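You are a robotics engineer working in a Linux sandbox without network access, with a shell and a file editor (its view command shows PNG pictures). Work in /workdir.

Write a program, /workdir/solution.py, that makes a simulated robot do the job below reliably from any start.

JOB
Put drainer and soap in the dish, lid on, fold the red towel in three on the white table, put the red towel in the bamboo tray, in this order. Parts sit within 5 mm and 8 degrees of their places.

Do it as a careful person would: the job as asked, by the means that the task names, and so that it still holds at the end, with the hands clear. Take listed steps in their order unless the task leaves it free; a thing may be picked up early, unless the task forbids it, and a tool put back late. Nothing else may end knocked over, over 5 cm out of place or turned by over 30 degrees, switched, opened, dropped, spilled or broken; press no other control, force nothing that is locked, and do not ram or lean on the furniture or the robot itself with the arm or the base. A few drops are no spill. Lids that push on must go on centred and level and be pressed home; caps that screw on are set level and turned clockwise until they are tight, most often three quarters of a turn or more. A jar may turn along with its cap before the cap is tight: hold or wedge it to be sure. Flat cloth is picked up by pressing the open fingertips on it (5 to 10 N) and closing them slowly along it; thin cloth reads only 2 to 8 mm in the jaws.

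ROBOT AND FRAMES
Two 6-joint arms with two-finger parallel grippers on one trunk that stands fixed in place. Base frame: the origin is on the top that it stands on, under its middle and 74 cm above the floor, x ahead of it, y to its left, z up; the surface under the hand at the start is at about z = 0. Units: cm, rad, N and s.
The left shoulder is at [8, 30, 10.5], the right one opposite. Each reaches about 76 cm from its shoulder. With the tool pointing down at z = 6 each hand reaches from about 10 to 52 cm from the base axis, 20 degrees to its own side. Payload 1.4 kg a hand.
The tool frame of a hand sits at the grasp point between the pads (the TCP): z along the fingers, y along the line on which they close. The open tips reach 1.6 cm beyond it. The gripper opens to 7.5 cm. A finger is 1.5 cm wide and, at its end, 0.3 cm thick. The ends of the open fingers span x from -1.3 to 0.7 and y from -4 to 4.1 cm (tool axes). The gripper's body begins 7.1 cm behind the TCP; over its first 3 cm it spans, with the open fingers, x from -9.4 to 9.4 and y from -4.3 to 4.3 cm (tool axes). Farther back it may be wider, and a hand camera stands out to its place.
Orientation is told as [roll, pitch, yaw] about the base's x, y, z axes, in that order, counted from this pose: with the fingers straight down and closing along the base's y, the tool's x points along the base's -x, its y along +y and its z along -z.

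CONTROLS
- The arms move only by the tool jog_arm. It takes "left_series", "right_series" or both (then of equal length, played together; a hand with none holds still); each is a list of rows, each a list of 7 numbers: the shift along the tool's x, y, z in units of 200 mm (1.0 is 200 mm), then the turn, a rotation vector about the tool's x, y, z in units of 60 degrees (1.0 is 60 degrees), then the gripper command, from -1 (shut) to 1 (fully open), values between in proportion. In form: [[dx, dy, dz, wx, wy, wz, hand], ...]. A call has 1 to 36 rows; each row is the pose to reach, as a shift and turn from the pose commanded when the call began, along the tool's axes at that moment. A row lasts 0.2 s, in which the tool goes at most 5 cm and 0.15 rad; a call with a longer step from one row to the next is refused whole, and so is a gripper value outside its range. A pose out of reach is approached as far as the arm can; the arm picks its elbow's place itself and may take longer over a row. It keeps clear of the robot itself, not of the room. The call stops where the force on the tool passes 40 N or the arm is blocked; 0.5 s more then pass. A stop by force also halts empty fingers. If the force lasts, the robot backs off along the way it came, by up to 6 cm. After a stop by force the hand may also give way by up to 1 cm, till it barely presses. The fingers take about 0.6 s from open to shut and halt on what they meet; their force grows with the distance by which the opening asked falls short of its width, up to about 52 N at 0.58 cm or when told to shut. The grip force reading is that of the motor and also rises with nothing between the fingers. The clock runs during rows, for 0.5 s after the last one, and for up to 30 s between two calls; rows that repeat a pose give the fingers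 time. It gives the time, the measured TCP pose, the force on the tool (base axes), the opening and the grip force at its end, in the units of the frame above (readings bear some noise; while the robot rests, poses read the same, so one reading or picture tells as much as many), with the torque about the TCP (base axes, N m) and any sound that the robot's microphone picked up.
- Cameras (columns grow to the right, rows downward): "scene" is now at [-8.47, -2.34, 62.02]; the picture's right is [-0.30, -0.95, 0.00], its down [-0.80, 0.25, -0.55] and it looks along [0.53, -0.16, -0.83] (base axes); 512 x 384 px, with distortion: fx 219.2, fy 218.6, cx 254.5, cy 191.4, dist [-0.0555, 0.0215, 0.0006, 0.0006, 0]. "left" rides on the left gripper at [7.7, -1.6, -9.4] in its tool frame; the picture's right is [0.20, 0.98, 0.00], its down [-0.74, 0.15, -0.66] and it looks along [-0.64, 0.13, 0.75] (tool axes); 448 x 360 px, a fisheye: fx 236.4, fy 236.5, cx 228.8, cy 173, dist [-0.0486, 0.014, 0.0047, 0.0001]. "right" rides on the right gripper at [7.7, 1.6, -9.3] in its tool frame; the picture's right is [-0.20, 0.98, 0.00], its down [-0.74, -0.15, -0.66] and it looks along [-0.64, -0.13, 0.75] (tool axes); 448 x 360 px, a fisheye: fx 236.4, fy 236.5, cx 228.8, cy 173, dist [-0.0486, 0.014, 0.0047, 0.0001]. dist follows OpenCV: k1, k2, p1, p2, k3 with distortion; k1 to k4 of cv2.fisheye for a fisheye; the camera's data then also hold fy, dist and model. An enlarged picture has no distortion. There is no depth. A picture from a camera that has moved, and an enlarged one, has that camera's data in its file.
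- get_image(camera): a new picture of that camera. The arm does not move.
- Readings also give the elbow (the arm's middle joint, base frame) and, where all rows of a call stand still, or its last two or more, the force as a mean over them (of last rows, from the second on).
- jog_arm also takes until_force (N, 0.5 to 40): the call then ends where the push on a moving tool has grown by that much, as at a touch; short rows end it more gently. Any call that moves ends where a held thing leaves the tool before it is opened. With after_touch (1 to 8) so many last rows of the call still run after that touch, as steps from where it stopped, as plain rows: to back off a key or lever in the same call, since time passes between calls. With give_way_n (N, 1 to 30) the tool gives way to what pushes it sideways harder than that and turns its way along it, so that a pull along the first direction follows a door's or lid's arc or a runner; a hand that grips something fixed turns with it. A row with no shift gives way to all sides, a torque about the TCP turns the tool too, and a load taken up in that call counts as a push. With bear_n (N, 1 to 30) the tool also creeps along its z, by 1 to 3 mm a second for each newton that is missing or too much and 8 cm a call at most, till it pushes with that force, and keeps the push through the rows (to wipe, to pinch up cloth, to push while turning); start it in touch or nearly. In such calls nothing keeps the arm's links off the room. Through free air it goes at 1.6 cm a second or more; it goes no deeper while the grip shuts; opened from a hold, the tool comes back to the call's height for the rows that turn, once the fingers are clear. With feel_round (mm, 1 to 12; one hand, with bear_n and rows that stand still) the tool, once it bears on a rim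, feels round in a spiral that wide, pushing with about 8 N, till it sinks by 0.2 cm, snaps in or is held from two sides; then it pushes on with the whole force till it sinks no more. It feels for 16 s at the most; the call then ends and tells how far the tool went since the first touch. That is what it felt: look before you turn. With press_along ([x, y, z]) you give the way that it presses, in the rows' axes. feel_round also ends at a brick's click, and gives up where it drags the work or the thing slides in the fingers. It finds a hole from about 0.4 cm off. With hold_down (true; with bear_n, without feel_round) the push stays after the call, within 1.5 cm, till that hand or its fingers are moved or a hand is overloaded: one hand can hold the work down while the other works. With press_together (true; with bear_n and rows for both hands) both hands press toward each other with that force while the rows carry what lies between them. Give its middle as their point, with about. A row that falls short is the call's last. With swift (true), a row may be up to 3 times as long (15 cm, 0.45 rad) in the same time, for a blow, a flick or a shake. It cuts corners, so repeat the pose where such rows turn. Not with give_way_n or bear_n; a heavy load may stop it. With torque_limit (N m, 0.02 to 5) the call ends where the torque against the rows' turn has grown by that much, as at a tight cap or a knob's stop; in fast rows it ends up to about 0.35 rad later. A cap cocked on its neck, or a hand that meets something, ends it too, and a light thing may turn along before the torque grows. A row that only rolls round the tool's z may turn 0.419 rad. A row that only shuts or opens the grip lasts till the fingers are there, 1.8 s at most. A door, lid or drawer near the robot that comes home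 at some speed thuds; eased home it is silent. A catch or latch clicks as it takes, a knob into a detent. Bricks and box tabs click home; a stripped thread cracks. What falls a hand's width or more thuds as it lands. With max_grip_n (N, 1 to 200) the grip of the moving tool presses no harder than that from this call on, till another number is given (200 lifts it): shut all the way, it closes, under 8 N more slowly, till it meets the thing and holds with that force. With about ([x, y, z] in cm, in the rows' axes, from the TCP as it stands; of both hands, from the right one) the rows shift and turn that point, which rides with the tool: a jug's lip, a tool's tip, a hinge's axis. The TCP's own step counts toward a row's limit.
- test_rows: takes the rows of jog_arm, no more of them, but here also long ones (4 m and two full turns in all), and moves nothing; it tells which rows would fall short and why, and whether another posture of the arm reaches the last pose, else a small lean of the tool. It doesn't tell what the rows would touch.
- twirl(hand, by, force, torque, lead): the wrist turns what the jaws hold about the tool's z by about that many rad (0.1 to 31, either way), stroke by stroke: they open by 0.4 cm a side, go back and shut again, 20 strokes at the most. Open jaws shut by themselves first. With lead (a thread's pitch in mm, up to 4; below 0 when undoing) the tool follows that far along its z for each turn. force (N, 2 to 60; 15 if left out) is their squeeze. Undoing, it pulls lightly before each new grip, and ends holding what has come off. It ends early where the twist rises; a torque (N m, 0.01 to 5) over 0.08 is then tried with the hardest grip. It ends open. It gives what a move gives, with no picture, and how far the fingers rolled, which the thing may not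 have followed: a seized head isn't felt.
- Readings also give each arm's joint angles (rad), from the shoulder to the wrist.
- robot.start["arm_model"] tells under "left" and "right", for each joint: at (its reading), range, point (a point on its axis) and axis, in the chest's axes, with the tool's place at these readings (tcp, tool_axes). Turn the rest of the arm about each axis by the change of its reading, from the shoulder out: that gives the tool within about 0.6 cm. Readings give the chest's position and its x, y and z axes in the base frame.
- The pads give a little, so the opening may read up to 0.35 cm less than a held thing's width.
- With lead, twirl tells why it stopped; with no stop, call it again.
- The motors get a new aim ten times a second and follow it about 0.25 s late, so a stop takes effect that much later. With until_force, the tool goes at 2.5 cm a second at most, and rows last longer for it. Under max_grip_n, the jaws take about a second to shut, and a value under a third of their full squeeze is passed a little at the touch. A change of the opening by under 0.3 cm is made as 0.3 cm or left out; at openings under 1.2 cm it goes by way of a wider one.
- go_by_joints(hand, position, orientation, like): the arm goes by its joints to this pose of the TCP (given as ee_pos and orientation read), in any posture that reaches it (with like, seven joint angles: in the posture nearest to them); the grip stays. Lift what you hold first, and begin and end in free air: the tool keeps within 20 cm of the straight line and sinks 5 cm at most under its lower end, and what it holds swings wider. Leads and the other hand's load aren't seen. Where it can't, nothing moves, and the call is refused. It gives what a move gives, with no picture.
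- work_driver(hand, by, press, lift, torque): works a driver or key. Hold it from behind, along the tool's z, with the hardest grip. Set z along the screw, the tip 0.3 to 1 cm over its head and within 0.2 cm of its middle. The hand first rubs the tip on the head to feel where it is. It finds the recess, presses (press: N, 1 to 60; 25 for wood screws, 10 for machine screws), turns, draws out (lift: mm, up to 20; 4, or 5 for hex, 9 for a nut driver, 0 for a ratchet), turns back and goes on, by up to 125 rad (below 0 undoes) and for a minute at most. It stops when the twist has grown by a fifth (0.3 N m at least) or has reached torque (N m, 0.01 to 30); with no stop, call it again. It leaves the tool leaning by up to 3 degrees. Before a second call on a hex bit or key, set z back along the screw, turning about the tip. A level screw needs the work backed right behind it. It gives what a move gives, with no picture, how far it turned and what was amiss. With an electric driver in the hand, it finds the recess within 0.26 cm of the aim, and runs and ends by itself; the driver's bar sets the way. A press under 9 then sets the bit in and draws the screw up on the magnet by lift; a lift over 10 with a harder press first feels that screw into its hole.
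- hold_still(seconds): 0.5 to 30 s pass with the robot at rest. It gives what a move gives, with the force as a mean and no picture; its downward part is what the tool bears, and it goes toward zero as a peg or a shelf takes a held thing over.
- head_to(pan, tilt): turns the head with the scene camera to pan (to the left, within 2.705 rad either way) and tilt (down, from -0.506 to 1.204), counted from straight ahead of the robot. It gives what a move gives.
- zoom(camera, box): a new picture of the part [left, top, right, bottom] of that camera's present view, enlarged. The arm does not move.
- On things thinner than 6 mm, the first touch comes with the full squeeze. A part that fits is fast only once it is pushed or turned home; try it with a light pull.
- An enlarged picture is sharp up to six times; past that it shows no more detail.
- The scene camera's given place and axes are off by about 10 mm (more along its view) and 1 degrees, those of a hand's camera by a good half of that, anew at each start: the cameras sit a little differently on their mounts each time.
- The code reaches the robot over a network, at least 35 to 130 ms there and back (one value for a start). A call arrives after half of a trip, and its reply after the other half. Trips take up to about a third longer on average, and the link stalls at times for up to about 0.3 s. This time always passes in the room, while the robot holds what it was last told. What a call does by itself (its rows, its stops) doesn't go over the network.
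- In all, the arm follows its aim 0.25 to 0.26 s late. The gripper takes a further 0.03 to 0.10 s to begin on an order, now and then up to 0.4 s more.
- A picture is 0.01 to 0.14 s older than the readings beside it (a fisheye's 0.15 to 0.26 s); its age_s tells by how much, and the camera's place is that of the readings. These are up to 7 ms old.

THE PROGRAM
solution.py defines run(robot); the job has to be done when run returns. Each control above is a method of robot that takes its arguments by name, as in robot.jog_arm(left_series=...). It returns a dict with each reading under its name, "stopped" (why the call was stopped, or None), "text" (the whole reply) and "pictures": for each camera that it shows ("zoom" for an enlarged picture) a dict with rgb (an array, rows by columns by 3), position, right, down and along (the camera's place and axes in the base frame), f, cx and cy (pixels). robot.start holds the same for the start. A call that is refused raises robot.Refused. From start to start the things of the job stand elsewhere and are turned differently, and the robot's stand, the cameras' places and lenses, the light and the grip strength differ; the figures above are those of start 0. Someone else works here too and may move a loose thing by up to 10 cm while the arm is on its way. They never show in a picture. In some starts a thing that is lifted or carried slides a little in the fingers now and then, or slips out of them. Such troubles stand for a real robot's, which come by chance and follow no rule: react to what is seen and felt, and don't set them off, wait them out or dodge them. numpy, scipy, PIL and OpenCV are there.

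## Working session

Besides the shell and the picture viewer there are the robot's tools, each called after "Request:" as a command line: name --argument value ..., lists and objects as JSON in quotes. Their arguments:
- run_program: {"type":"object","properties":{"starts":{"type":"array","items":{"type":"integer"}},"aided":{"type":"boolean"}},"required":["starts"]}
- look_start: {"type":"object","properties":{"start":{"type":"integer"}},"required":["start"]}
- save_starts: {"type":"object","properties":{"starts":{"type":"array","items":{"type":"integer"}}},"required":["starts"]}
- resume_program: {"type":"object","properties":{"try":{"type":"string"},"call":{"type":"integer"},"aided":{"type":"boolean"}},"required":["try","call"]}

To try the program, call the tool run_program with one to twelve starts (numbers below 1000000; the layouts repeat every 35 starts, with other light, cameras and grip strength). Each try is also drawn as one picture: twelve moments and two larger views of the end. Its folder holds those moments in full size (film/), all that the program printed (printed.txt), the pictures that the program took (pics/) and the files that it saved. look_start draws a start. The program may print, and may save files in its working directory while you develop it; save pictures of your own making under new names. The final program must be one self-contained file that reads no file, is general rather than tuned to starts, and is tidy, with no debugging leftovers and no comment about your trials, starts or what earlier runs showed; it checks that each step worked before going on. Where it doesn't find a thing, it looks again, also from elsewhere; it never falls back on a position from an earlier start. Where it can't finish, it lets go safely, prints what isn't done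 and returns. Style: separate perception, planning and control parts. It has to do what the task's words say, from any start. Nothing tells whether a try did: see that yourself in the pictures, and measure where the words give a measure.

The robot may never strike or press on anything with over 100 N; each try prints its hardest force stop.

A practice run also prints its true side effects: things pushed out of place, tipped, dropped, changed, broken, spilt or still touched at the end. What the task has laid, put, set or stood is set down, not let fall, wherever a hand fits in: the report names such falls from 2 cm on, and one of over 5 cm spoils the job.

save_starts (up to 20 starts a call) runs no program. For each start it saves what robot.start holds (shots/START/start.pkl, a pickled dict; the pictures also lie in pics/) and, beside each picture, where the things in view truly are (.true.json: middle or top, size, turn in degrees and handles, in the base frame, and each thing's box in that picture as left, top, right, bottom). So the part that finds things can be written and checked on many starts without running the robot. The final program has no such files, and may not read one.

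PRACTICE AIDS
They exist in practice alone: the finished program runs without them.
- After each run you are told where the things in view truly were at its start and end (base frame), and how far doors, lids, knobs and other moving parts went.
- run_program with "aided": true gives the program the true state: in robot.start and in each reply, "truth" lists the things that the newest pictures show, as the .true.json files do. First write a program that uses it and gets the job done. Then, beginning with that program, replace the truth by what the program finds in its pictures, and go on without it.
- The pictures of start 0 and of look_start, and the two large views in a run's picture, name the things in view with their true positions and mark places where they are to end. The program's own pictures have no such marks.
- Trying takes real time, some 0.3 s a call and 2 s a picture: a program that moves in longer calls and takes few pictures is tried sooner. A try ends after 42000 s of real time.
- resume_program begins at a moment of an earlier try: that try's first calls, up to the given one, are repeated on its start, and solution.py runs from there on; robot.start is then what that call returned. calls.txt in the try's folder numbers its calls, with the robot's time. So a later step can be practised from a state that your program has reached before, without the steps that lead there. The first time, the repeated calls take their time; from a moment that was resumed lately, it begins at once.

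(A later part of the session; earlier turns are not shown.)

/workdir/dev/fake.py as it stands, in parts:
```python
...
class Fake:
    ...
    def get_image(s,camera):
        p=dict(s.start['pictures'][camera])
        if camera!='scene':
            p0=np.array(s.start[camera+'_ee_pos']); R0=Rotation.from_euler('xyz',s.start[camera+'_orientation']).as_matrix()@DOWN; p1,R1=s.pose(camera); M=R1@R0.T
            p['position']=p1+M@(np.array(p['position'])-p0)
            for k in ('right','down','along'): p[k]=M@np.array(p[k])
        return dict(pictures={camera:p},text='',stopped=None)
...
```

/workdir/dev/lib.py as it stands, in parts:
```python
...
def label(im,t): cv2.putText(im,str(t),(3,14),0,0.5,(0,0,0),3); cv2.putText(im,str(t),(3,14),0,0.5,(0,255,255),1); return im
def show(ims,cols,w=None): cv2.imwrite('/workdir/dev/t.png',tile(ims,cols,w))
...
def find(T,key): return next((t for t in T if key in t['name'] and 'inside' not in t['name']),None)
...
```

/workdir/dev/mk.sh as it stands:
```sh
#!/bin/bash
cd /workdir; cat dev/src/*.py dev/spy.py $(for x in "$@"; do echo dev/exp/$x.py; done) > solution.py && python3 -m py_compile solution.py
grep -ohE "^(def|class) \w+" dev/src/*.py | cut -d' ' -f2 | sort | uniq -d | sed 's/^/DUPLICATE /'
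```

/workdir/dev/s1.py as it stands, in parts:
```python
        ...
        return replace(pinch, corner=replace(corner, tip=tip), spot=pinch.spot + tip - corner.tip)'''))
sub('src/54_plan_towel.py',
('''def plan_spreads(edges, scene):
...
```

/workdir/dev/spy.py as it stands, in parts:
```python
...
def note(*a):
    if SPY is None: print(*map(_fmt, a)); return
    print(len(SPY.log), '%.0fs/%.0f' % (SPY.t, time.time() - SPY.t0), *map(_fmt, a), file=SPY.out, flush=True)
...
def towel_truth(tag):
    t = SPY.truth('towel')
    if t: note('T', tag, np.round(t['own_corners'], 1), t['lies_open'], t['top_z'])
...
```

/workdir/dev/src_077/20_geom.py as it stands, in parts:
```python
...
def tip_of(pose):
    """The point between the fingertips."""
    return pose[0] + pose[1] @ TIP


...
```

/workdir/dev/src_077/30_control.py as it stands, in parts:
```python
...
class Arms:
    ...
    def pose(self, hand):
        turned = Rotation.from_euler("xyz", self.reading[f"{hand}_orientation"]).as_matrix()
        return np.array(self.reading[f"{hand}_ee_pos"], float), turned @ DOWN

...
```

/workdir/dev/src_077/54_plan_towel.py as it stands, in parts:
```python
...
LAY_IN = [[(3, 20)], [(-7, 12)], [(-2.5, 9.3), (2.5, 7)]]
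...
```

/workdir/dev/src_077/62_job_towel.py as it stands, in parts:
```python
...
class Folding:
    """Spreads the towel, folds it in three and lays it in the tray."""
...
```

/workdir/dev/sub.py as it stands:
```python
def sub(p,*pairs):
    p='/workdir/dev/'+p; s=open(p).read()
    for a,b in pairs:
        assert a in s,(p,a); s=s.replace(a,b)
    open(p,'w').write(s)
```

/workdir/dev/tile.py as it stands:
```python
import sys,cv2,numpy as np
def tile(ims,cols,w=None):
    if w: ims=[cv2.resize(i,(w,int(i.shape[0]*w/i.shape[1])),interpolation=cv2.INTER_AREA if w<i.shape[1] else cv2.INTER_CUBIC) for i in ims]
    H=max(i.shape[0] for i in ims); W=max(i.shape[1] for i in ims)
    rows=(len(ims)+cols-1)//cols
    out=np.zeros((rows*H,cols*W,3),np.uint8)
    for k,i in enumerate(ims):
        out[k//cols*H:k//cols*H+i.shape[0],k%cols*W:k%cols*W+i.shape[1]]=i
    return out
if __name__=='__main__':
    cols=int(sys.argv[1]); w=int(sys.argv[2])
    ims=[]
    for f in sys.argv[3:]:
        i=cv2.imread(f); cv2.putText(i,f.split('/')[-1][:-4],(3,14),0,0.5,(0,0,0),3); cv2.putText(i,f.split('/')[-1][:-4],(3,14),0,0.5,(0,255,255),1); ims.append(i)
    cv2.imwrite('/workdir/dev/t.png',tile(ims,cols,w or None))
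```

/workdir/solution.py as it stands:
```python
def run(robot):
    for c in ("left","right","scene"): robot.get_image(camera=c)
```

Request:
resume_program --try "092_start649" --call 206

```text
start 649: the program ran to its end; ended at 252 s after 3 calls; force stops 0; side effects: welcome towel is still touched; picture: runs/094_start649/film.png
truly, at the start (base frame, cm): teal soap dish middle [51.2, -31.8, 0.7], turned -11.0 degrees; slatted soap drainer middle [56.8, -16.9, 0.7], turned -13.0 degrees; purple soap bar middle [47.9, -8.7, 1.0], turned 28.0 degrees; teal china lid middle [23.1, -9.0, 3.2], turned 31.0 degrees; red towel middle [32.6, 6.8, 2.0], its own corners [[42.2, 16.8, 0.3], [27.6, 11.5, 0.3], [21.4, 7.6, 3.1], [41.1, -3.2, 0.3]], 27% lying open; white table top [29.0, 11.7, 0.0], turned 92.0 degrees; bamboo tray inside top [29.4, 52.0, 0.6], turned 85.0 degrees; bamboo tray middle [29.4, 52.0, 1.4], turned 85.0 degrees; succulent middle [3.3, -50.3, 5.3], turned 92.0 degrees
truly, at the end (base frame, cm): teal soap dish middle [51.2, -31.8, 0.7], turned -11.0 degrees; teal china lid middle [51.4, -31.9, 3.7], turned -11.0 degrees; red towel middle [26.2, 35.2, 15.6], its own corners [[34.7, 21.5, 11.7], [23.9, 48.7, 9.6], [21.2, 47.8, 20.5], [27.9, 20.2, 17.6]], 15% lying open; white table top [29.0, 11.7, 0.0], turned 92.0 degrees; bamboo tray inside top [28.8, 35.1, 0.6], turned 13.0 degrees; bamboo tray middle [28.8, 35.1, 1.4], turned 13.0 degrees; lint roller middle [-3.0, 66.6, 2.6], turned 96.0 degrees
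```

```bash
cd /workdir/dev; cp final_078.py ../solution.py; ls ../runs/093_start649/pics | tail -8 | tr '\n' ' '; python3 - <<'E'
from lib import *
ims=[]
for d in ('094','093'):
    F=sorted(glob.glob(f'/workdir/runs/{d}_start649/pics/*.png'))[-3:]
    ims+=[label(cv2.resize(cv2.imread(f),(600,470)),d+os.path.basename(f)) for f in F]
show(ims,3)
E
```

```text
239_left.json 239_left.png 240_right.json 240_right.png 241_scene.json 241_scene.png 
```

View /workdir/dev/t.png

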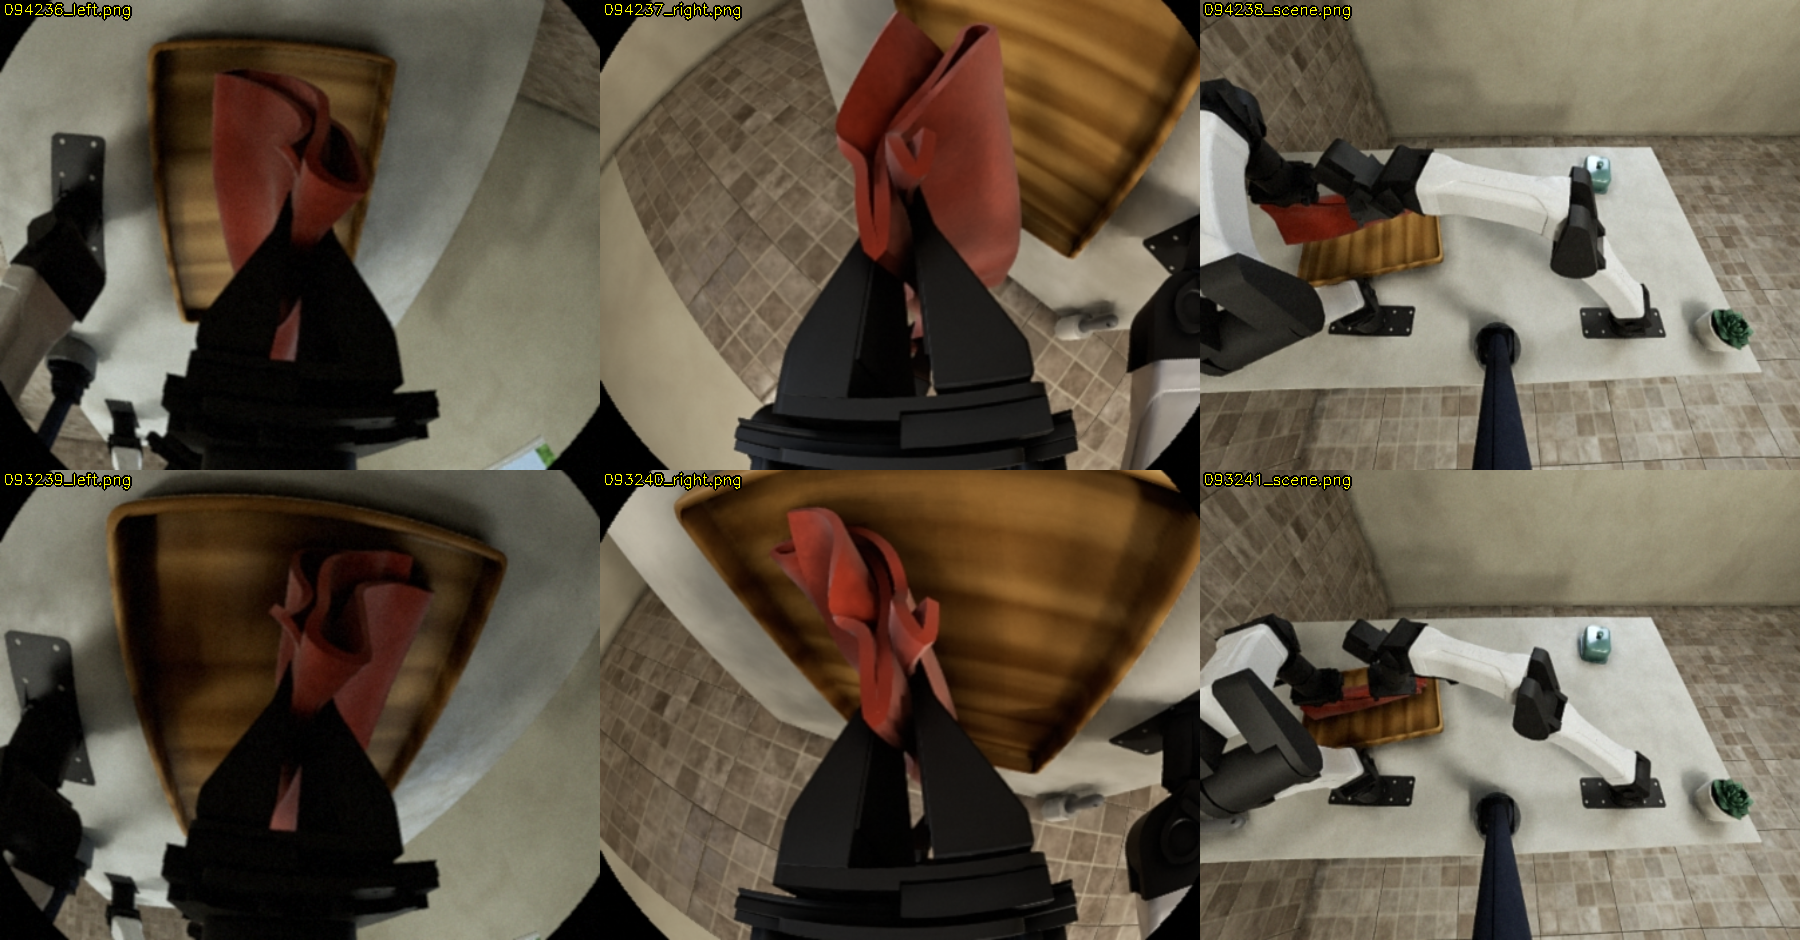

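```bash
cd /workdir/dev; cat > t123.py <<'E'
# call number of the zoom under the lifted stack (then +1..+3 = legs of the lay-in)
import glob,sys
for d in sorted(sum((glob.glob(f'/workdir/runs/{p}_*') for p in sys.argv[1:]),[])):
    k=''.join(l.split()[3][0] for l in open(d+'/calls.txt'))
    i=k.rfind('gg'); j=k.find('gz',i+2)
    print(d[-12:],j+2,k[j:j+12],end=' | ')
E
python3 t123.py 078 091 092
cat > stub3.py <<'E'
def run(robot):
    for c in ("left","right","scene"): r = robot.get_image(camera=c)
    print(r["left_ee_pos"], r["right_ee_pos"], r["left_orientation"], r["right_orientation"])
E
cp stub3.py ../solution.py
```

```text
078_start616 196 gzjjjjjjgzzg | 078_start617 210 gzjjjjjjgzzg | 078_start618 191 gzjjjjjjgzzg | 078_start619 199 gzjjjjjjgzzg | 078_start620 209 gzjjjjjjgzzg | 078_start621 637 gzjjjjjjgzzg | 078_start622 395 gzjjjjjjgzzg | 078_start623 225 gzjjjjjjgzzg | 078_start624 226 gzjjjjjjgzzg | 078_start625 193 gzjjjjjjgzzg | 078_start626 239 gzjjjjjjgzzg | 078_start627 198 gzjjjjjjgzzg | 091_start628 187 gzjjjjjjgzzg | 091_start629 193 gzjjjjjjgzzg | 091_start630 267 gzjjjjjjgzzg | 091_start631 186 gzjjjjjjgzzz | 091_start632 183 gzjjjjjjgzzg | 091_start633 261 gzjjjjjjgzzg | 091_start634 175 gzjjjjjjgzzg | 091_start635 201 gzjjjjjjgzzg | 091_start636 202 gzjjjjjjgzzg | 091_start637 219 gzjjjjjjgzzg | 091_start638 250 gzjjjjjjgzzg | 091_start639 201 gzjjjjjjgzzg | 092_start640 193 gzjjjjjjgzzg | 092_start641 192 gzjjjjjjgzzg | 092_start642 229 gzjjjjjjgzzg | 092_start643 191 gzjjjjjjgzzg | 092_start644 182 gzjjjjjjgzzg | 092_start645 205 gzjjjjjjgzzg | 092_start646 325 gzjjjjjjgzzg | 092_start647 332 gzjjjjjjgzzg | 092_start648 185 gzjjjjjjgzzg | 092_start649 205 gzjjjjjjgzzg | 092_start650 181 gzjjjjjjgzzg | 
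```

Request:
resume_program --try "091_start629" --call 195

```text
start 629: the program crashed; ended at 253 s after 3 calls; force stops 0; side effects: welcome towel is still touched; picture: runs/095_start629/film.png
truly, at the start (base frame, cm): teal soap dish middle [35.0, -34.4, 0.7], turned -171.0 degrees; slatted soap drainer middle [48.6, -37.9, 0.7], turned 149.0 degrees; purple soap bar middle [53.7, -4.4, 1.0], turned -70.0 degrees; teal china lid middle [32.9, -19.9, 3.2], turned 169.0 degrees; red towel middle [34.2, 2.3, 2.0], its own corners [[48.4, 7.0, 1.0], [31.9, 9.5, 0.3], [14.0, 2.5, 0.3], [39.5, -10.2, 0.5]], 33% lying open; white table top [27.7, 4.6, 0.0], turned 77.0 degrees; bamboo tray inside top [42.2, 43.5, 0.6], turned 71.0 degrees; bamboo tray middle [42.2, 43.5, 1.4], turned 71.0 degrees
truly, at the end (base frame, cm): teal soap dish middle [35.0, -34.4, 0.7], turned -171.0 degrees; teal china lid middle [35.2, -34.3, 3.7], turned -172.0 degrees; red towel middle [37.6, 40.7, 7.7], its own corners [[48.4, 29.5, 5.4], [32.4, 53.3, 2.3], [31.5, 51.8, 12.5], [42.7, 27.3, 10.9]], 14% lying open; white table top [27.7, 4.6, 0.0], turned 77.0 degrees; bamboo tray inside top [30.7, 37.7, 0.6], turned 25.0 degrees; bamboo tray middle [30.7, 37.7, 1.4], turned 25.0 degrees; lint roller middle [10.6, 65.8, 2.6], turned 81.0 degrees
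Traceback (most recent call last):
  File "solution.py", line 3, in run
    print(r["left_ee_pos"], r["right_ee_pos"], r["left_orientation"], r["right_orientation"])
          ~^^^^^^^^^^^^^^^
KeyError: 'left_ee_pos'
```

Request:
resume_program --try "091_start629" --call 196

```text
start 629: the program crashed; ended at 255 s after 3 calls; force stops 0; side effects: welcome towel is still touched; picture: runs/096_start629/film.png
truly, at the start (base frame, cm): teal soap dish middle [35.0, -34.4, 0.7], turned -171.0 degrees; slatted soap drainer middle [48.6, -37.9, 0.7], turned 149.0 degrees; purple soap bar middle [53.7, -4.4, 1.0], turned -70.0 degrees; teal china lid middle [32.9, -19.9, 3.2], turned 169.0 degrees; red towel middle [34.2, 2.3, 2.0], its own corners [[48.4, 7.0, 1.0], [31.9, 9.5, 0.3], [14.0, 2.5, 0.3], [39.5, -10.2, 0.5]], 33% lying open; white table top [27.7, 4.6, 0.0], turned 77.0 degrees; bamboo tray inside top [42.2, 43.5, 0.6], turned 71.0 degrees; bamboo tray middle [42.2, 43.5, 1.4], turned 71.0 degrees
truly, at the end (base frame, cm): teal soap dish middle [35.0, -34.4, 0.7], turned -171.0 degrees; teal china lid middle [35.2, -34.3, 3.7], turned -172.0 degrees; red towel middle [31.1, 37.7, 4.2], its own corners [[41.7, 26.3, 2.8], [30.1, 52.8, 2.5], [22.9, 47.8, 7.6], [34.8, 23.4, 6.5]], 25% lying open; white table top [27.7, 4.6, 0.0], turned 77.0 degrees; bamboo tray middle [30.7, 37.7, 1.4], turned 25.0 degrees; lint roller middle [10.6, 65.8, 2.6], turned 81.0 degrees
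Traceback (most recent call last):
  File "solution.py", line 3, in run
    print(r["left_ee_pos"], r["right_ee_pos"], r["left_orientation"], r["right_orientation"])
          ~^^^^^^^^^^^^^^^
KeyError: 'left_ee_pos'
```

Request:
resume_program --try "091_start638" --call 252

```text
start 638: the program crashed; ended at 337 s after 3 calls; force stops 0; side effects: welcome towel is still touched; picture: runs/097_start638/film.png
truly, at the start (base frame, cm): teal soap dish middle [40.0, -35.6, 0.7], turned -63.0 degrees; slatted soap drainer middle [49.4, -17.3, 0.7], turned -95.0 degrees; purple soap bar middle [54.0, 3.2, 1.0], turned 107.0 degrees; teal china lid middle [19.5, -17.6, 3.2], turned 128.0 degrees; red towel middle [39.3, -0.1, 1.9], its own corners [[50.4, 9.5, 0.9], [34.7, 5.7, 0.3], [20.3, -6.9, 0.3], [48.5, -10.8, 0.3]], 33% lying open; white table top [29.0, 10.5, 0.0], turned 88.0 degrees; bamboo tray inside top [37.2, 37.8, 0.6], turned 90.0 degrees; bamboo tray middle [37.2, 37.8, 1.4], turned 90.0 degrees
truly, at the end (base frame, cm): teal soap dish middle [40.5, -35.4, 0.7], turned -62.0 degrees; teal china lid middle [40.6, -35.5, 3.7], turned 118.0 degrees; red towel middle [38.2, 37.1, 7.6], its own corners [[46.3, 24.3, 1.2], [35.5, 50.6, 2.5], [34.3, 48.4, 13.0], [41.5, 22.6, 9.2]], 16% lying open; white table top [29.0, 10.5, 0.0], turned 88.0 degrees; bamboo tray inside top [31.2, 34.6, 0.6], turned 18.0 degrees; bamboo tray middle [31.2, 34.6, 1.4], turned 18.0 degrees; lint roller middle [1.0, 67.6, 2.6], turned 92.0 degrees
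Traceback (most recent call last):
  File "solution.py", line 3, in run
    print(r["left_ee_pos"], r["right_ee_pos"], r["left_orientation"], r["right_orientation"])
          ~^^^^^^^^^^^^^^^
KeyError: 'left_ee_pos'
```

Request:
resume_program --try "091_start638" --call 253

```text
start 638: the program crashed; ended at 339 s after 3 calls; force stops 0; side effects: welcome towel is still touched; picture: runs/098_start638/film.png
truly, at the start (base frame, cm): teal soap dish middle [40.0, -35.6, 0.7], turned -63.0 degrees; slatted soap drainer middle [49.4, -17.3, 0.7], turned -95.0 degrees; purple soap bar middle [54.0, 3.2, 1.0], turned 107.0 degrees; teal china lid middle [19.5, -17.6, 3.2], turned 128.0 degrees; red towel middle [39.3, -0.1, 1.9], its own corners [[50.4, 9.5, 0.9], [34.7, 5.7, 0.3], [20.3, -6.9, 0.3], [48.5, -10.8, 0.3]], 33% lying open; white table top [29.0, 10.5, 0.0], turned 88.0 degrees; bamboo tray inside top [37.2, 37.8, 0.6], turned 90.0 degrees; bamboo tray middle [37.2, 37.8, 1.4], turned 90.0 degrees
truly, at the end (base frame, cm): teal soap dish middle [40.5, -35.4, 0.7], turned -62.0 degrees; teal china lid middle [40.6, -35.5, 3.7], turned 118.0 degrees; red towel middle [31.4, 34.6, 4.2], its own corners [[40.4, 22.0, 4.9], [32.3, 49.5, 0.9], [25.3, 45.4, 8.0], [32.7, 19.1, 4.5]], 22% lying open; white table top [29.0, 10.5, 0.0], turned 88.0 degrees; bamboo tray inside top [31.2, 34.6, 0.6], turned 18.0 degrees; bamboo tray middle [31.2, 34.6, 1.4], turned 18.0 degrees; lint roller middle [1.0, 67.6, 2.6], turned 92.0 degrees
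Traceback (most recent call last):
  File "solution.py", line 3, in run
    print(r["left_ee_pos"], r["right_ee_pos"], r["left_orientation"], r["right_orientation"])
          ~^^^^^^^^^^^^^^^
KeyError: 'left_ee_pos'
```

```bash
cd /workdir/dev; cp final_078.py ../solution.py; cat > t124.py <<'E'
from lib import *
ims=[]
for d in sys.argv[1:]:
    F=sorted(glob.glob(f'/workdir/runs/{d}_*/pics/*.png'))[-3:-1]
    ims+=[label(cv2.imread(f),d+' '+os.path.basename(f)) for f in F]
show(ims,4)
E
python3 t124.py 095 096 097 098
```

```text
(no output)
```

View /workdir/dev/t.png

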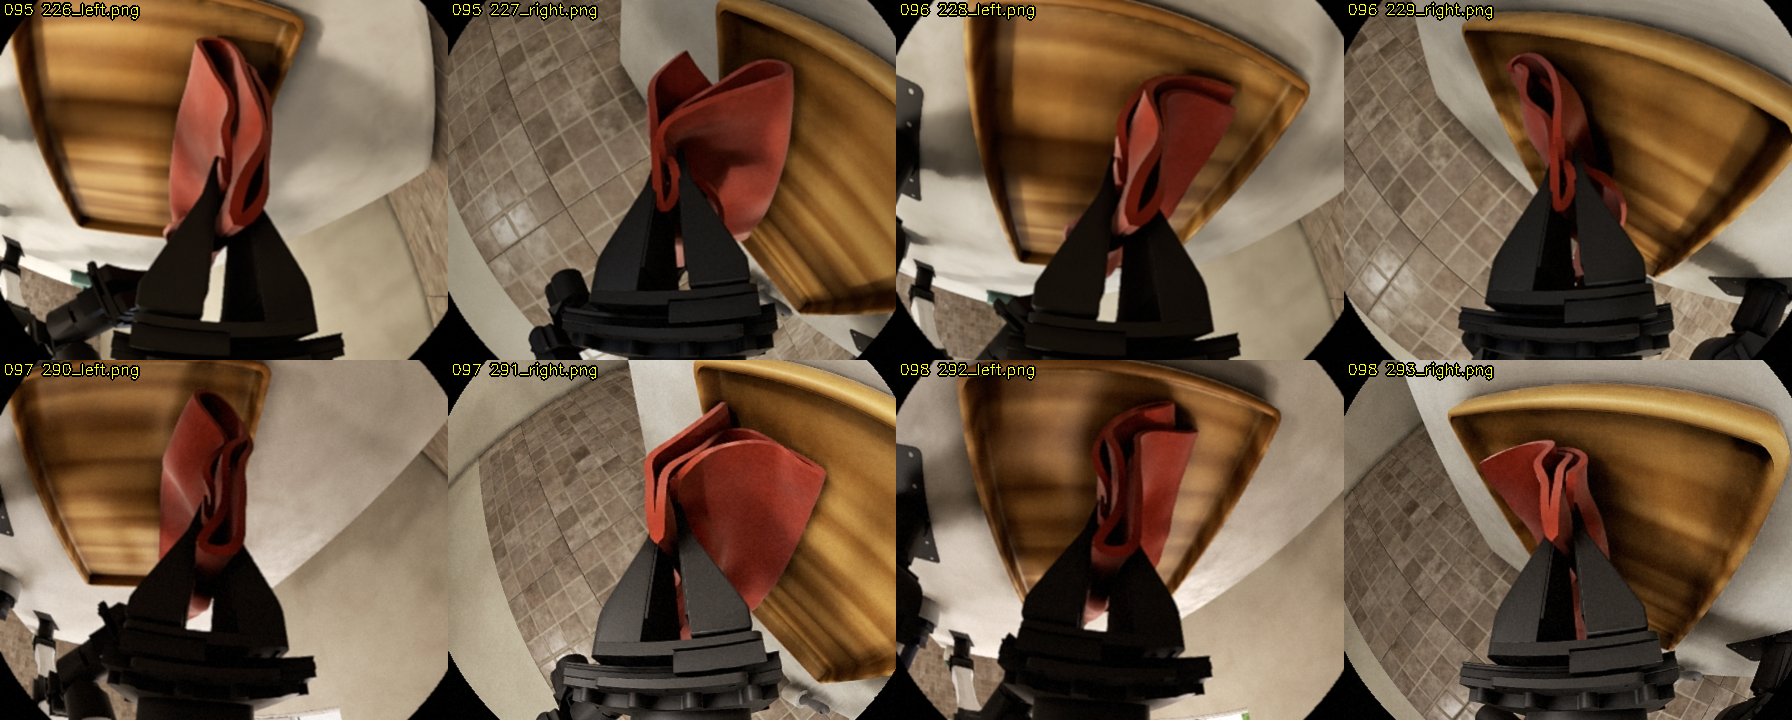

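```bash
cd /workdir/runs; for n in 045 052 0{56..77}; do d=$(ls -d ${n}_* | head -1); echo $n $(ls -d ${n}_* | wc -l) $(grep -h "^LAY_IN" $d/solution.py | tr '\n' ' '); done | uniq -f1; cat ../dev/t109.py; ls 077_start610; grep -n "leg" 077_start610/out.txt | tail -4 | cut -c1-250; sed -n '/def keep_scene/,/^def /p' ../dev/spy.py; cat ../dev/exp/light.py
```

```text
045 12 LAY_IN = [[(-7, 20)], [(-7, 13), (-2.5, 9), (2, 5.6), (3.5, 4)]]
056 1 LAY_IN = [[(-7, 20)], [(-7, 13), (-2.5, 9), (2, 5.6), (3.5, 4)]]
066 1 LAY_IN = [[(3, 20)], [(-7, 12)], [(-2.5, 9.3), (2.5, 7)]]
068 6 LAY_IN = [[(3, 20)], [(-7, 12)], [(-2.5, 9.3), (2.5, 7)]]
069 1 LAY_IN = [[(3, 20)], [(-7, 12)], [(-2.5, 9.3), (2.5, 7)]]
074 12 LAY_IN = [[(3, 20)], [(-7, 12)], [(-2.5, 9.3), (2.5, 7)]]
075 1 LAY_IN = [[(3, 20)], [(-7, 12)], [(-2.5, 9.3), (2.5, 7)]]
077 12 LAY_IN = [[(3, 20)], [(-7, 12)], [(-2.5, 9.3), (2.5, 7)]]
import glob,re,json,sys,numpy as np
np.set_printoptions(precision=1,suppress=True,linewidth=150)
rows=[]
for f in sorted(glob.glob('/workdir/runs/0[3-9]*/out.txt')):
    if f.split('/')[-2]<sys.argv[1]: continue
    L=open(f).read().split('\n'); idx=[k for k,l in enumerate(L) if ' lower edge ' in l]
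    if len(idx)<2: continue
    C=lambda l:np.array(json.loads(re.search(r'\[\[.*\]\]',l)[0]))
    a=[l for l in L[idx[-1]:] if ' T look' in l]; t=[l for l in L[idx[-1]:] if ' towel [' in l]
    if not t: continue
    offs=[]
    for k in idx[-2:]:
        w=L[k].split(); s,e=np.array(json.loads(w[4])),np.array(json.loads(w[5])); offs.append((e-s)[:2]@[np.cos(s[2]),np.sin(s[2])])
    d=np.array([np.cos(e[2]),np.sin(e[2])]); box=json.loads(t[0].split()[3])
    out=[*offs,box[3]]
    if a:
        c=(C(a[0])[:,:2]-e[:2])@d; out+=list(np.sort(c))
    rows.append((f.split('/')[-2][:3]+f.split('/')[-2][9:],np.array(out)))
A=np.array([r[1] for r in rows if len(r[1])>3]); B=np.array([r[1][:3] for r in rows])
print(len(A),len(B)); print(np.percentile(A,[0,5,25,50,75,95,100],axis=0)); print(np.percentile(B,[0,5,25,50,75,95,100],axis=0).T)
for n,r in rows:
    if r[0]>np.percentile(B[:,0],92) or len(r)>3 and (r[4]>1.5 or r[5]<13.5): print(n,r)
117_towel.jpg
138_towel.jpg
164_towel.jpg
183_towel.jpg
199_under.jpg
210_towel.jpg
232_towel.jpg
calls.txt
film
film.png
log.pkl
out.txt
pics
printed.txt
solution.py
def keep_scene(eyes, site, tag):
    if not hasattr(keep_scene, 'whole'): keep_scene.whole = eyes.look('scene')
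    P = [at_height(at_site(site, a, b), 0) for a in (-15, 15) for b in (-18, 18)] + [eyes.arms.pose(h)[0] for h in HANDS if eyes.arms.opening[h] < 1]
    _save(tag, _u8(eyes.enlarge('scene', keep_scene.whole, np.array(P)))); towel_truth(tag)
def keep_under(view, tips, pinches):

def keep_hands(*a): pass
def keep_scene(*a): pass
def keep_fit(*a): pass
class suppress:
    def __init__(s, k): s.k = k
    def __enter__(s): pass
    def __exit__(s, t, e, tb):
        if t and issubclass(t, s.k): note('failed', e); return True
run = guarded(run)
```

```bash
cd /workdir/dev; python3 - <<'E'
from sub import sub
sub('src/54_plan_towel.py',("LAY_IN = [[(3, 20)], [(-7, 12)], [(-2.5, 9.3), (2.5, 7)]]","LAY_IN = [[(3, 20)], [(-7.5, 15.5)], [(-5.2, 12), (-1.8, 9.2), (2.5, 7)]]"))
E
cat exp/light.py | grep -v "^def keep_scene\|^def keep_hands" > exp/e23.py; cat >> exp/e23.py <<'E'
_kh = keep_hands
def keep_hands(*a): pass
def keep_scene(eyes, site, tag):
    if min(map(eyes.arms.width, HANDS)) > 0.0 and getattr(keep_scene, 'on', False):
        _kh(eyes, HANDS, 'lay'); towel_truth('lay'); note('tips', *[tip_of(eyes.arms.pose(h)) for h in HANDS], site)
_stroke = Folding.stroke
def _s(self, site, legs, later=()):
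    keep_scene.on = legs is LAY_IN
    return _stroke(self, site, legs, later)
Folding.stroke = _s
E
sed -n '/def keep_hands/,/^def /p;/def towel_truth/,/^def /p' spy.py; grep -n "LAY_IN" src/5[46]*.py; bash mk.sh e23
```

```text
def towel_truth(tag):
    t = SPY.truth('towel')
    if t: note('T', tag, np.round(t['own_corners'], 1), t['lies_open'], t['top_z'])
def keep_towel(view, towel):
def keep_hands(eyes, hands, tag):
    for h in hands: _save(f'{tag}_{h}', _u8(eyes.look(h)))
def keep_scene(eyes, site, tag):
src/54_plan_towel.py:46:LAY_IN = [[(3, 20)], [(-7.5, 15.5)], [(-5.2, 12), (-1.8, 9.2), (2.5, 7)]]
src/56_plan_tray.py:51:    reach = np.max([distance(at_site(sites, LAY_IN[1][0][0], SIDE[hand] * CARRY_HALF), arm_base(hand))
src/56_plan_tray.py:84:    return (strain(hand, sites, [LAY_IN[0][0], LAY_IN[1][0]], half, grips, HANGING) +
src/56_plan_tray.py:85:            strain(hand, sites, LAY_IN[2][-1:], half, grips, REACHING))
src/56_plan_tray.py:173:        for move in first_workable(then, pinches, stack[2], hold, [site], LAY_IN):
```

Request:
run_program --starts '[629,638,639,642,631,624,643,641,636,649,619,637]' --aided true

```text
start 629: the program ran to its end; ended at 290 s after 232 calls; force stops 0; side effects: none; picture: runs/099_start629/film.png
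truly, at the start (base frame, cm): teal soap dish middle [35.0, -34.4, 0.7], turned -171.0 degrees; slatted soap drainer middle [48.6, -37.9, 0.7], turned 149.0 degrees; purple soap bar middle [53.7, -4.4, 1.0], turned -70.0 degrees; teal china lid middle [32.9, -19.9, 3.2], turned 169.0 degrees; red towel middle [34.2, 2.3, 2.0], its own corners [[48.4, 7.0, 1.0], [31.9, 9.5, 0.3], [14.0, 2.5, 0.3], [39.5, -10.2, 0.5]], 33% lying open; white table top [27.7, 4.6, 0.0], turned 77.0 degrees; bamboo tray inside top [42.2, 43.5, 0.6], turned 71.0 degrees; bamboo tray middle [42.2, 43.5, 1.4], turned 71.0 degrees
truly, at the end (base frame, cm): teal soap dish middle [35.2, -34.9, 0.7], turned -172.0 degrees; teal china lid middle [35.3, -34.8, 3.7], turned -172.0 degrees; red towel middle [43.1, 42.3, 1.5], its own corners [[59.4, 45.7, 1.4], [31.0, 53.4, 1.3], [27.3, 38.4, 0.9], [54.7, 30.8, 0.9]], 34% lying open; white table top [27.7, 4.6, 0.0], turned 77.0 degrees; bamboo tray inside top [42.7, 43.4, 0.6], turned 71.0 degrees
The job is done.

start 638: the program ran to its end; ended at 334 s after 255 calls; force stops 0; side effects: none; picture: runs/099_start638/film.png
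truly, at the start (base frame, cm): teal soap dish middle [40.0, -35.6, 0.7], turned -63.0 degrees; slatted soap drainer middle [49.4, -17.3, 0.7], turned -95.0 degrees; purple soap bar middle [54.0, 3.2, 1.0], turned 107.0 degrees; teal china lid middle [19.5, -17.6, 3.2], turned 128.0 degrees; red towel middle [39.3, -0.1, 1.9], its own corners [[50.4, 9.5, 0.9], [34.7, 5.7, 0.3], [20.3, -6.9, 0.3], [48.5, -10.8, 0.3]], 33% lying open; white table top [29.0, 10.5, 0.0], turned 88.0 degrees; bamboo tray inside top [37.2, 37.8, 0.6], turned 90.0 degrees; bamboo tray middle [37.2, 37.8, 1.4], turned 90.0 degrees
truly, at the end (base frame, cm): teal soap dish middle [40.1, -35.5, 0.7], turned -64.0 degrees; teal china lid middle [40.2, -35.7, 3.7], turned 116.0 degrees; red towel middle [38.3, 37.2, 1.5], its own corners [[52.5, 44.3, 3.1], [23.3, 44.7, 2.5], [24.6, 27.9, 0.9], [53.3, 29.1, 0.9]], 37% lying open; white table top [29.0, 10.5, 0.0], turned 88.0 degrees; bamboo tray inside top [37.0, 38.1, 0.6], turned 88.0 degrees; bamboo tray middle [37.0, 38.1, 1.4], turned 88.0 degrees
The job is done.

start 639: the program ran to its end; ended at 308 s after 240 calls; force stops 0; side effects: none; picture: runs/099_start639/film.png
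truly, at the start (base frame, cm): teal soap dish middle [41.8, -15.7, 0.7], turned 109.0 degrees; slatted soap drainer middle [50.6, -37.3, 0.7], turned 159.0 degrees; purple soap bar middle [55.2, -19.0, 1.0], turned 115.0 degrees; teal china lid middle [25.2, -30.7, 3.2], turned -128.0 degrees; red towel middle [34.5, 7.0, 2.0], its own corners [[43.5, 17.7, 0.3], [29.3, 11.6, 0.3], [24.9, 7.8, 3.2], [45.0, -2.6, 0.3]], 28% lying open; white table top [28.2, 8.1, 0.0], turned 92.0 degrees; bamboo tray inside top [34.6, 44.5, 0.6], turned 87.0 degrees; bamboo tray middle [34.6, 44.5, 1.4], turned 87.0 degrees
truly, at the end (base frame, cm): teal soap dish middle [42.2, -15.5, 0.7], turned 108.0 degrees; teal china lid middle [42.4, -15.4, 3.7], turned -72.0 degrees; red towel middle [33.7, 44.7, 1.5], its own corners [[48.6, 53.7, 1.7], [19.2, 51.6, 0.9], [20.2, 34.7, 0.9], [48.7, 39.2, 0.9]], 36% lying open; white table top [28.2, 8.1, 0.0], turned 92.0 degrees; bamboo tray inside top [33.6, 44.6, 0.6], turned 91.0 degrees
The job is done.

start 642: the program ran to its end; ended at 324 s after 246 calls; force stops 0; side effects: none; picture: runs/099_start642/film.png
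truly, at the start (base frame, cm): teal soap dish middle [31.3, -19.4, 0.7], turned 164.0 degrees; slatted soap drainer middle [41.5, -44.3, 0.7], turned -56.0 degrees; purple soap bar middle [49.3, -25.2, 1.0], turned 137.0 degrees; teal china lid middle [27.2, -34.6, 3.2], turned 0.0 degrees; red towel middle [31.6, 5.6, 2.0], its own corners [[43.5, 12.9, 0.3], [28.8, 12.0, 0.4], [11.4, 3.5, 0.8], [36.9, -6.1, 0.3]], 30% lying open; white table top [25.0, 4.0, 0.0], turned 78.0 degrees; bamboo tray inside top [41.5, 42.9, 0.6], turned 66.0 degrees; bamboo tray middle [41.5, 42.9, 1.4], turned 66.0 degrees
truly, at the end (base frame, cm): teal soap dish middle [31.3, -19.4, 0.7], turned 165.0 degrees; teal china lid middle [31.4, -19.5, 3.7], turned -14.0 degrees; red towel middle [41.8, 42.0, 1.4], its own corners [[58.6, 42.9, 1.1], [32.1, 55.5, 0.9], [25.4, 40.9, 0.9], [51.7, 28.8, 0.9]], 35% lying open; white table top [25.0, 4.0, 0.0], turned 78.0 degrees; bamboo tray inside top [41.6, 43.3, 0.6], turned 66.0 degrees
The job is done.

start 631: the program ran to its end; ended at 285 s after 229 calls; force stops 0; side effects: none; picture: runs/099_start631/film.png
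truly, at the start (base frame, cm): teal soap dish middle [29.5, -15.7, 0.7], turned 160.0 degrees; slatted soap drainer middle [28.7, 4.7, 0.7], turned 119.0 degrees; purple soap bar middle [47.3, -7.7, 1.0], turned 30.0 degrees; teal china lid middle [14.7, 13.3, 3.2], turned -87.0 degrees; red towel middle [52.7, 8.2, 2.0], its own corners [[66.3, 2.8, 0.7], [55.3, 14.6, 0.3], [37.9, 21.7, 1.7], [48.6, -3.7, 0.3]], 29% lying open; white table top [45.7, 22.0, 0.0], turned 32.0 degrees; bamboo tray inside top [78.5, 42.1, 0.6], turned 44.0 degrees; bamboo tray middle [78.5, 42.1, 1.4], turned 44.0 degrees
truly, at the end (base frame, cm): teal soap dish middle [29.7, -15.2, 0.7], turned 161.0 degrees; teal china lid middle [29.7, -15.0, 3.7], turned -19.0 degrees; red towel middle [78.0, 41.5, 1.6], its own corners [[94.2, 36.9, 2.2], [72.2, 56.7, 2.5], [62.0, 46.5, 0.9], [82.9, 26.2, 0.9]], 34% lying open; white table top [45.7, 22.0, 0.0], turned 32.0 degrees; bamboo tray inside top [78.3, 43.0, 0.6], turned 45.0 degrees
The job is done.

start 624: the program ran to its end; ended at 310 s after 246 calls; force stops 0; side effects: none; picture: runs/099_start624/film.png
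truly, at the start (base frame, cm): teal soap dish middle [38.8, -20.3, 0.7], turned 63.0 degrees; slatted soap drainer middle [46.5, -34.6, 0.7], turned -176.0 degrees; purple soap bar middle [50.8, -11.5, 1.0], turned 75.0 degrees; teal china lid middle [29.4, -39.2, 3.2], turned -87.0 degrees; red towel middle [39.7, 3.2, 2.0], its own corners [[52.5, 9.5, 0.9], [36.9, 9.7, 0.3], [29.9, 6.4, 3.1], [44.7, -8.2, 0.3]], 27% lying open; white table top [27.1, 3.9, 0.0], turned 80.0 degrees; bamboo tray inside top [40.3, 41.5, 0.6], turned 90.0 degrees; bamboo tray middle [40.3, 41.5, 1.4], turned 90.0 degrees
truly, at the end (base frame, cm): teal soap dish middle [38.9, -20.4, 0.7], turned 63.0 degrees; teal china lid middle [39.1, -20.5, 3.7], turned -117.0 degrees; red towel middle [39.3, 40.1, 1.6], its own corners [[53.8, 48.5, 1.1], [24.3, 46.8, 1.0], [26.0, 31.1, 0.9], [54.0, 36.2, 0.9]], 35% lying open; white table top [27.1, 3.9, 0.0], turned 80.0 degrees; bamboo tray inside top [39.2, 41.6, 0.6], turned 89.0 degrees
The job is done.

start 643: the program ran to its end; ended at 414 s after 282 calls; force stops 0; side effects: none; picture: runs/099_start643/film.png
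truly, at the start (base frame, cm): teal soap dish middle [40.8, -10.2, 0.7], turned 46.0 degrees; slatted soap drainer middle [23.8, -20.0, 0.7], turned -139.0 degrees; purple soap bar middle [31.1, -2.5, 1.0], turned 8.0 degrees; teal china lid middle [24.4, 5.7, 3.2], turned -136.0 degrees; red towel middle [41.0, 24.7, 2.0], its own corners [[53.4, 22.7, 1.7], [41.3, 29.7, 0.3], [22.2, 31.5, 0.3], [39.2, 12.3, 0.5]], 31% lying open; white table top [33.5, 28.7, 0.0], turned 54.0 degrees; bamboo tray inside top [53.1, 50.0, 0.6], turned 34.0 degrees; bamboo tray middle [53.1, 50.0, 1.4], turned 34.0 degrees
truly, at the end (base frame, cm): teal soap dish middle [40.9, -10.1, 0.7], turned 46.0 degrees; teal china lid middle [41.1, -10.1, 3.7], turned -134.0 degrees; red towel middle [51.7, 47.8, 1.5], its own corners [[65.3, 38.1, 2.2], [51.8, 64.0, 0.9], [37.7, 56.2, 0.9], [52.9, 31.7, 1.0]], 35% lying open; white table top [33.5, 28.7, 0.0], turned 54.0 degrees; bamboo tray inside top [53.4, 49.8, 0.6], turned 33.0 degrees
The job is done.

start 641: the program ran to its end; ended at 319 s after 243 calls; force stops 0; side effects: none; picture: runs/099_start641/film.png
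truly, at the start (base frame, cm): teal soap dish middle [34.6, -25.5, 0.7], turned 72.0 degrees; slatted soap drainer middle [49.2, -49.5, 0.7], turned -12.0 degrees; purple soap bar middle [45.3, -29.5, 1.0], turned -122.0 degrees; teal china lid middle [28.7, -46.7, 3.2], turned 32.0 degrees; red towel middle [35.5, -2.6, 2.0], its own corners [[44.3, 8.5, 0.7], [30.2, 1.8, 0.3], [24.2, -3.8, 3.5], [45.8, -10.3, 0.3]], 28% lying open; white table top [29.1, -3.2, 0.0], turned 84.0 degrees; bamboo tray inside top [37.8, 25.1, 0.6], turned 81.0 degrees; bamboo tray middle [37.8, 25.1, 1.4], turned 81.0 degrees; succulent middle [-5.5, -60.7, 5.3], turned 84.0 degrees
truly, at the end (base frame, cm): teal soap dish middle [34.7, -25.5, 0.7], turned 72.0 degrees; teal china lid middle [34.8, -25.5, 3.7], turned 72.0 degrees; red towel middle [37.2, 23.1, 1.4], its own corners [[53.4, 28.9, 1.0], [24.4, 33.4, 0.9], [21.8, 17.6, 0.9], [50.7, 13.1, 0.9]], 36% lying open; white table top [29.1, -3.2, 0.0], turned 84.0 degrees; bamboo tray inside top [37.8, 24.9, 0.6], turned 82.0 degrees; bamboo tray middle [37.8, 24.9, 1.4], turned 82.0 degrees
The job is done.

start 636: the program ran to its end; ended at 303 s after 231 calls; force stops 0; side effects: none; picture: runs/099_start636/film.png
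truly, at the start (base frame, cm): teal soap dish middle [23.3, -24.7, 0.7], turned 15.0 degrees; slatted soap drainer middle [37.9, -11.5, 0.7], turned -37.0 degrees; purple soap bar middle [50.6, 2.7, 1.0], turned 177.0 degrees; teal china lid middle [19.2, -0.2, 3.2], turned 144.0 degrees; red towel middle [32.6, 15.6, 1.9], its own corners [[47.0, 16.3, 0.9], [33.4, 22.8, 0.3], [13.4, 22.6, 0.3], [31.3, 3.1, 0.3]], 31% lying open; white table top [25.2, 21.0, 0.0], turned 59.0 degrees; bamboo tray inside top [43.1, 44.3, 0.6], turned 58.0 degrees; bamboo tray middle [43.1, 44.3, 1.4], turned 58.0 degrees
truly, at the end (base frame, cm): teal soap dish middle [23.3, -24.7, 0.7], turned 16.0 degrees; teal china lid middle [23.1, -24.8, 3.7], turned -165.0 degrees; red towel middle [44.2, 42.6, 1.5], its own corners [[60.9, 41.3, 1.4], [35.7, 56.6, 1.5], [27.9, 43.6, 0.9], [52.5, 28.7, 0.9]], 34% lying open; white table top [25.2, 21.0, 0.0], turned 59.0 degrees; bamboo tray inside top [43.9, 44.1, 0.6], turned 57.0 degrees
The job is done.

start 649: the program ran to its end; ended at 327 s after 266 calls; force stops 0; side effects: none; picture: runs/099_start649/film.png
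truly, at the start (base frame, cm): teal soap dish middle [51.2, -31.8, 0.7], turned -11.0 degrees; slatted soap drainer middle [56.8, -16.9, 0.7], turned -13.0 degrees; purple soap bar middle [47.9, -8.7, 1.0], turned 28.0 degrees; teal china lid middle [23.1, -9.0, 3.2], turned 31.0 degrees; red towel middle [32.6, 6.8, 2.0], its own corners [[42.2, 16.8, 0.3], [27.6, 11.5, 0.3], [21.4, 7.6, 3.1], [41.1, -3.2, 0.3]], 27% lying open; white table top [29.0, 11.7, 0.0], turned 92.0 degrees; bamboo tray inside top [29.4, 52.0, 0.6], turned 85.0 degrees; bamboo tray middle [29.4, 52.0, 1.4], turned 85.0 degrees; succulent middle [3.3, -50.3, 5.3], turned 92.0 degrees
truly, at the end (base frame, cm): teal soap dish middle [51.3, -31.3, 0.7], turned -11.0 degrees; teal china lid middle [51.5, -31.3, 3.7], turned -11.0 degrees; red towel middle [28.2, 49.7, 1.6], its own corners [[44.4, 55.8, 2.0], [15.1, 59.3, 0.9], [13.8, 42.3, 0.9], [41.8, 41.2, 1.1]], 35% lying open; white table top [29.0, 11.7, 0.0], turned 92.0 degrees; bamboo tray inside top [28.7, 51.2, 0.6], turned 83.0 degrees
The job is done.

start 619: the program ran to its end; ended at 323 s after 248 calls; force stops 0; side effects: none; picture: runs/099_start619/film.png
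truly, at the start (base frame, cm): teal soap dish middle [39.0, -50.8, 0.7], turned -43.0 degrees; slatted soap drainer middle [19.6, -24.3, 0.7], turned 81.0 degrees; purple soap bar middle [51.4, -26.9, 1.0], turned 135.0 degrees; teal china lid middle [12.3, -48.5, 3.2], turned 62.0 degrees; red towel middle [34.0, -12.0, 1.9], its own corners [[45.4, -3.4, 0.3], [30.3, -5.8, 0.3], [14.8, -16.6, 3.2], [42.4, -23.3, 0.3]], 32% lying open; white table top [26.1, -8.2, 0.0], turned 77.0 degrees; bamboo tray inside top [44.7, 19.2, 0.6], turned 67.0 degrees; bamboo tray middle [44.7, 19.2, 1.4], turned 67.0 degrees; lint roller middle [9.1, 53.0, 2.6], turned 81.0 degrees
truly, at the end (base frame, cm): teal soap dish middle [39.0, -50.8, 0.7], turned -43.0 degrees; teal china lid middle [39.1, -50.9, 3.7], turned 137.0 degrees; red towel middle [42.4, 18.7, 1.4], its own corners [[59.4, 19.8, 1.2], [32.8, 32.2, 1.0], [25.8, 17.2, 0.9], [52.5, 5.8, 0.9]], 36% lying open; white table top [26.1, -8.2, 0.0], turned 77.0 degrees; bamboo tray inside top [43.2, 19.2, 0.6], turned 65.0 degrees
The job is done.

start 637: the program ran to its end; ended at 324 s after 243 calls; force stops 0; side effects: none; picture: runs/099_start637/film.png
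truly, at the start (base frame, cm): teal soap dish middle [39.5, -22.0, 0.7], turned 25.0 degrees; slatted soap drainer middle [41.2, -43.0, 0.7], turned 160.0 degrees; purple soap bar middle [53.1, -18.9, 1.0], turned 2.0 degrees; teal china lid middle [21.5, -33.6, 3.2], turned -57.0 degrees; red towel middle [34.9, -0.7, 2.0], its own corners [[47.7, 5.5, 1.0], [32.0, 5.6, 0.3], [24.2, 4.8, 2.4], [38.8, -12.7, 0.3]], 26% lying open; white table top [30.5, -0.2, 0.0], turned 87.0 degrees; bamboo tray inside top [38.9, 30.7, 0.6], turned 80.0 degrees; bamboo tray middle [38.9, 30.7, 1.4], turned 80.0 degrees
truly, at the end (base frame, cm): teal soap dish middle [39.7, -22.6, 0.7], turned 24.0 degrees; teal china lid middle [39.9, -22.6, 3.7], turned 24.0 degrees; red towel middle [39.9, 29.7, 1.5], its own corners [[55.8, 34.8, 0.9], [27.2, 39.8, 2.0], [24.9, 23.9, 0.9], [52.8, 19.5, 0.9]], 34% lying open; white table top [30.5, -0.2, 0.0], turned 87.0 degrees; bamboo tray inside top [39.8, 30.8, 0.6], turned 79.0 degrees; bamboo tray middle [39.8, 30.8, 1.4], turned 79.0 degrees
The job is done.
```

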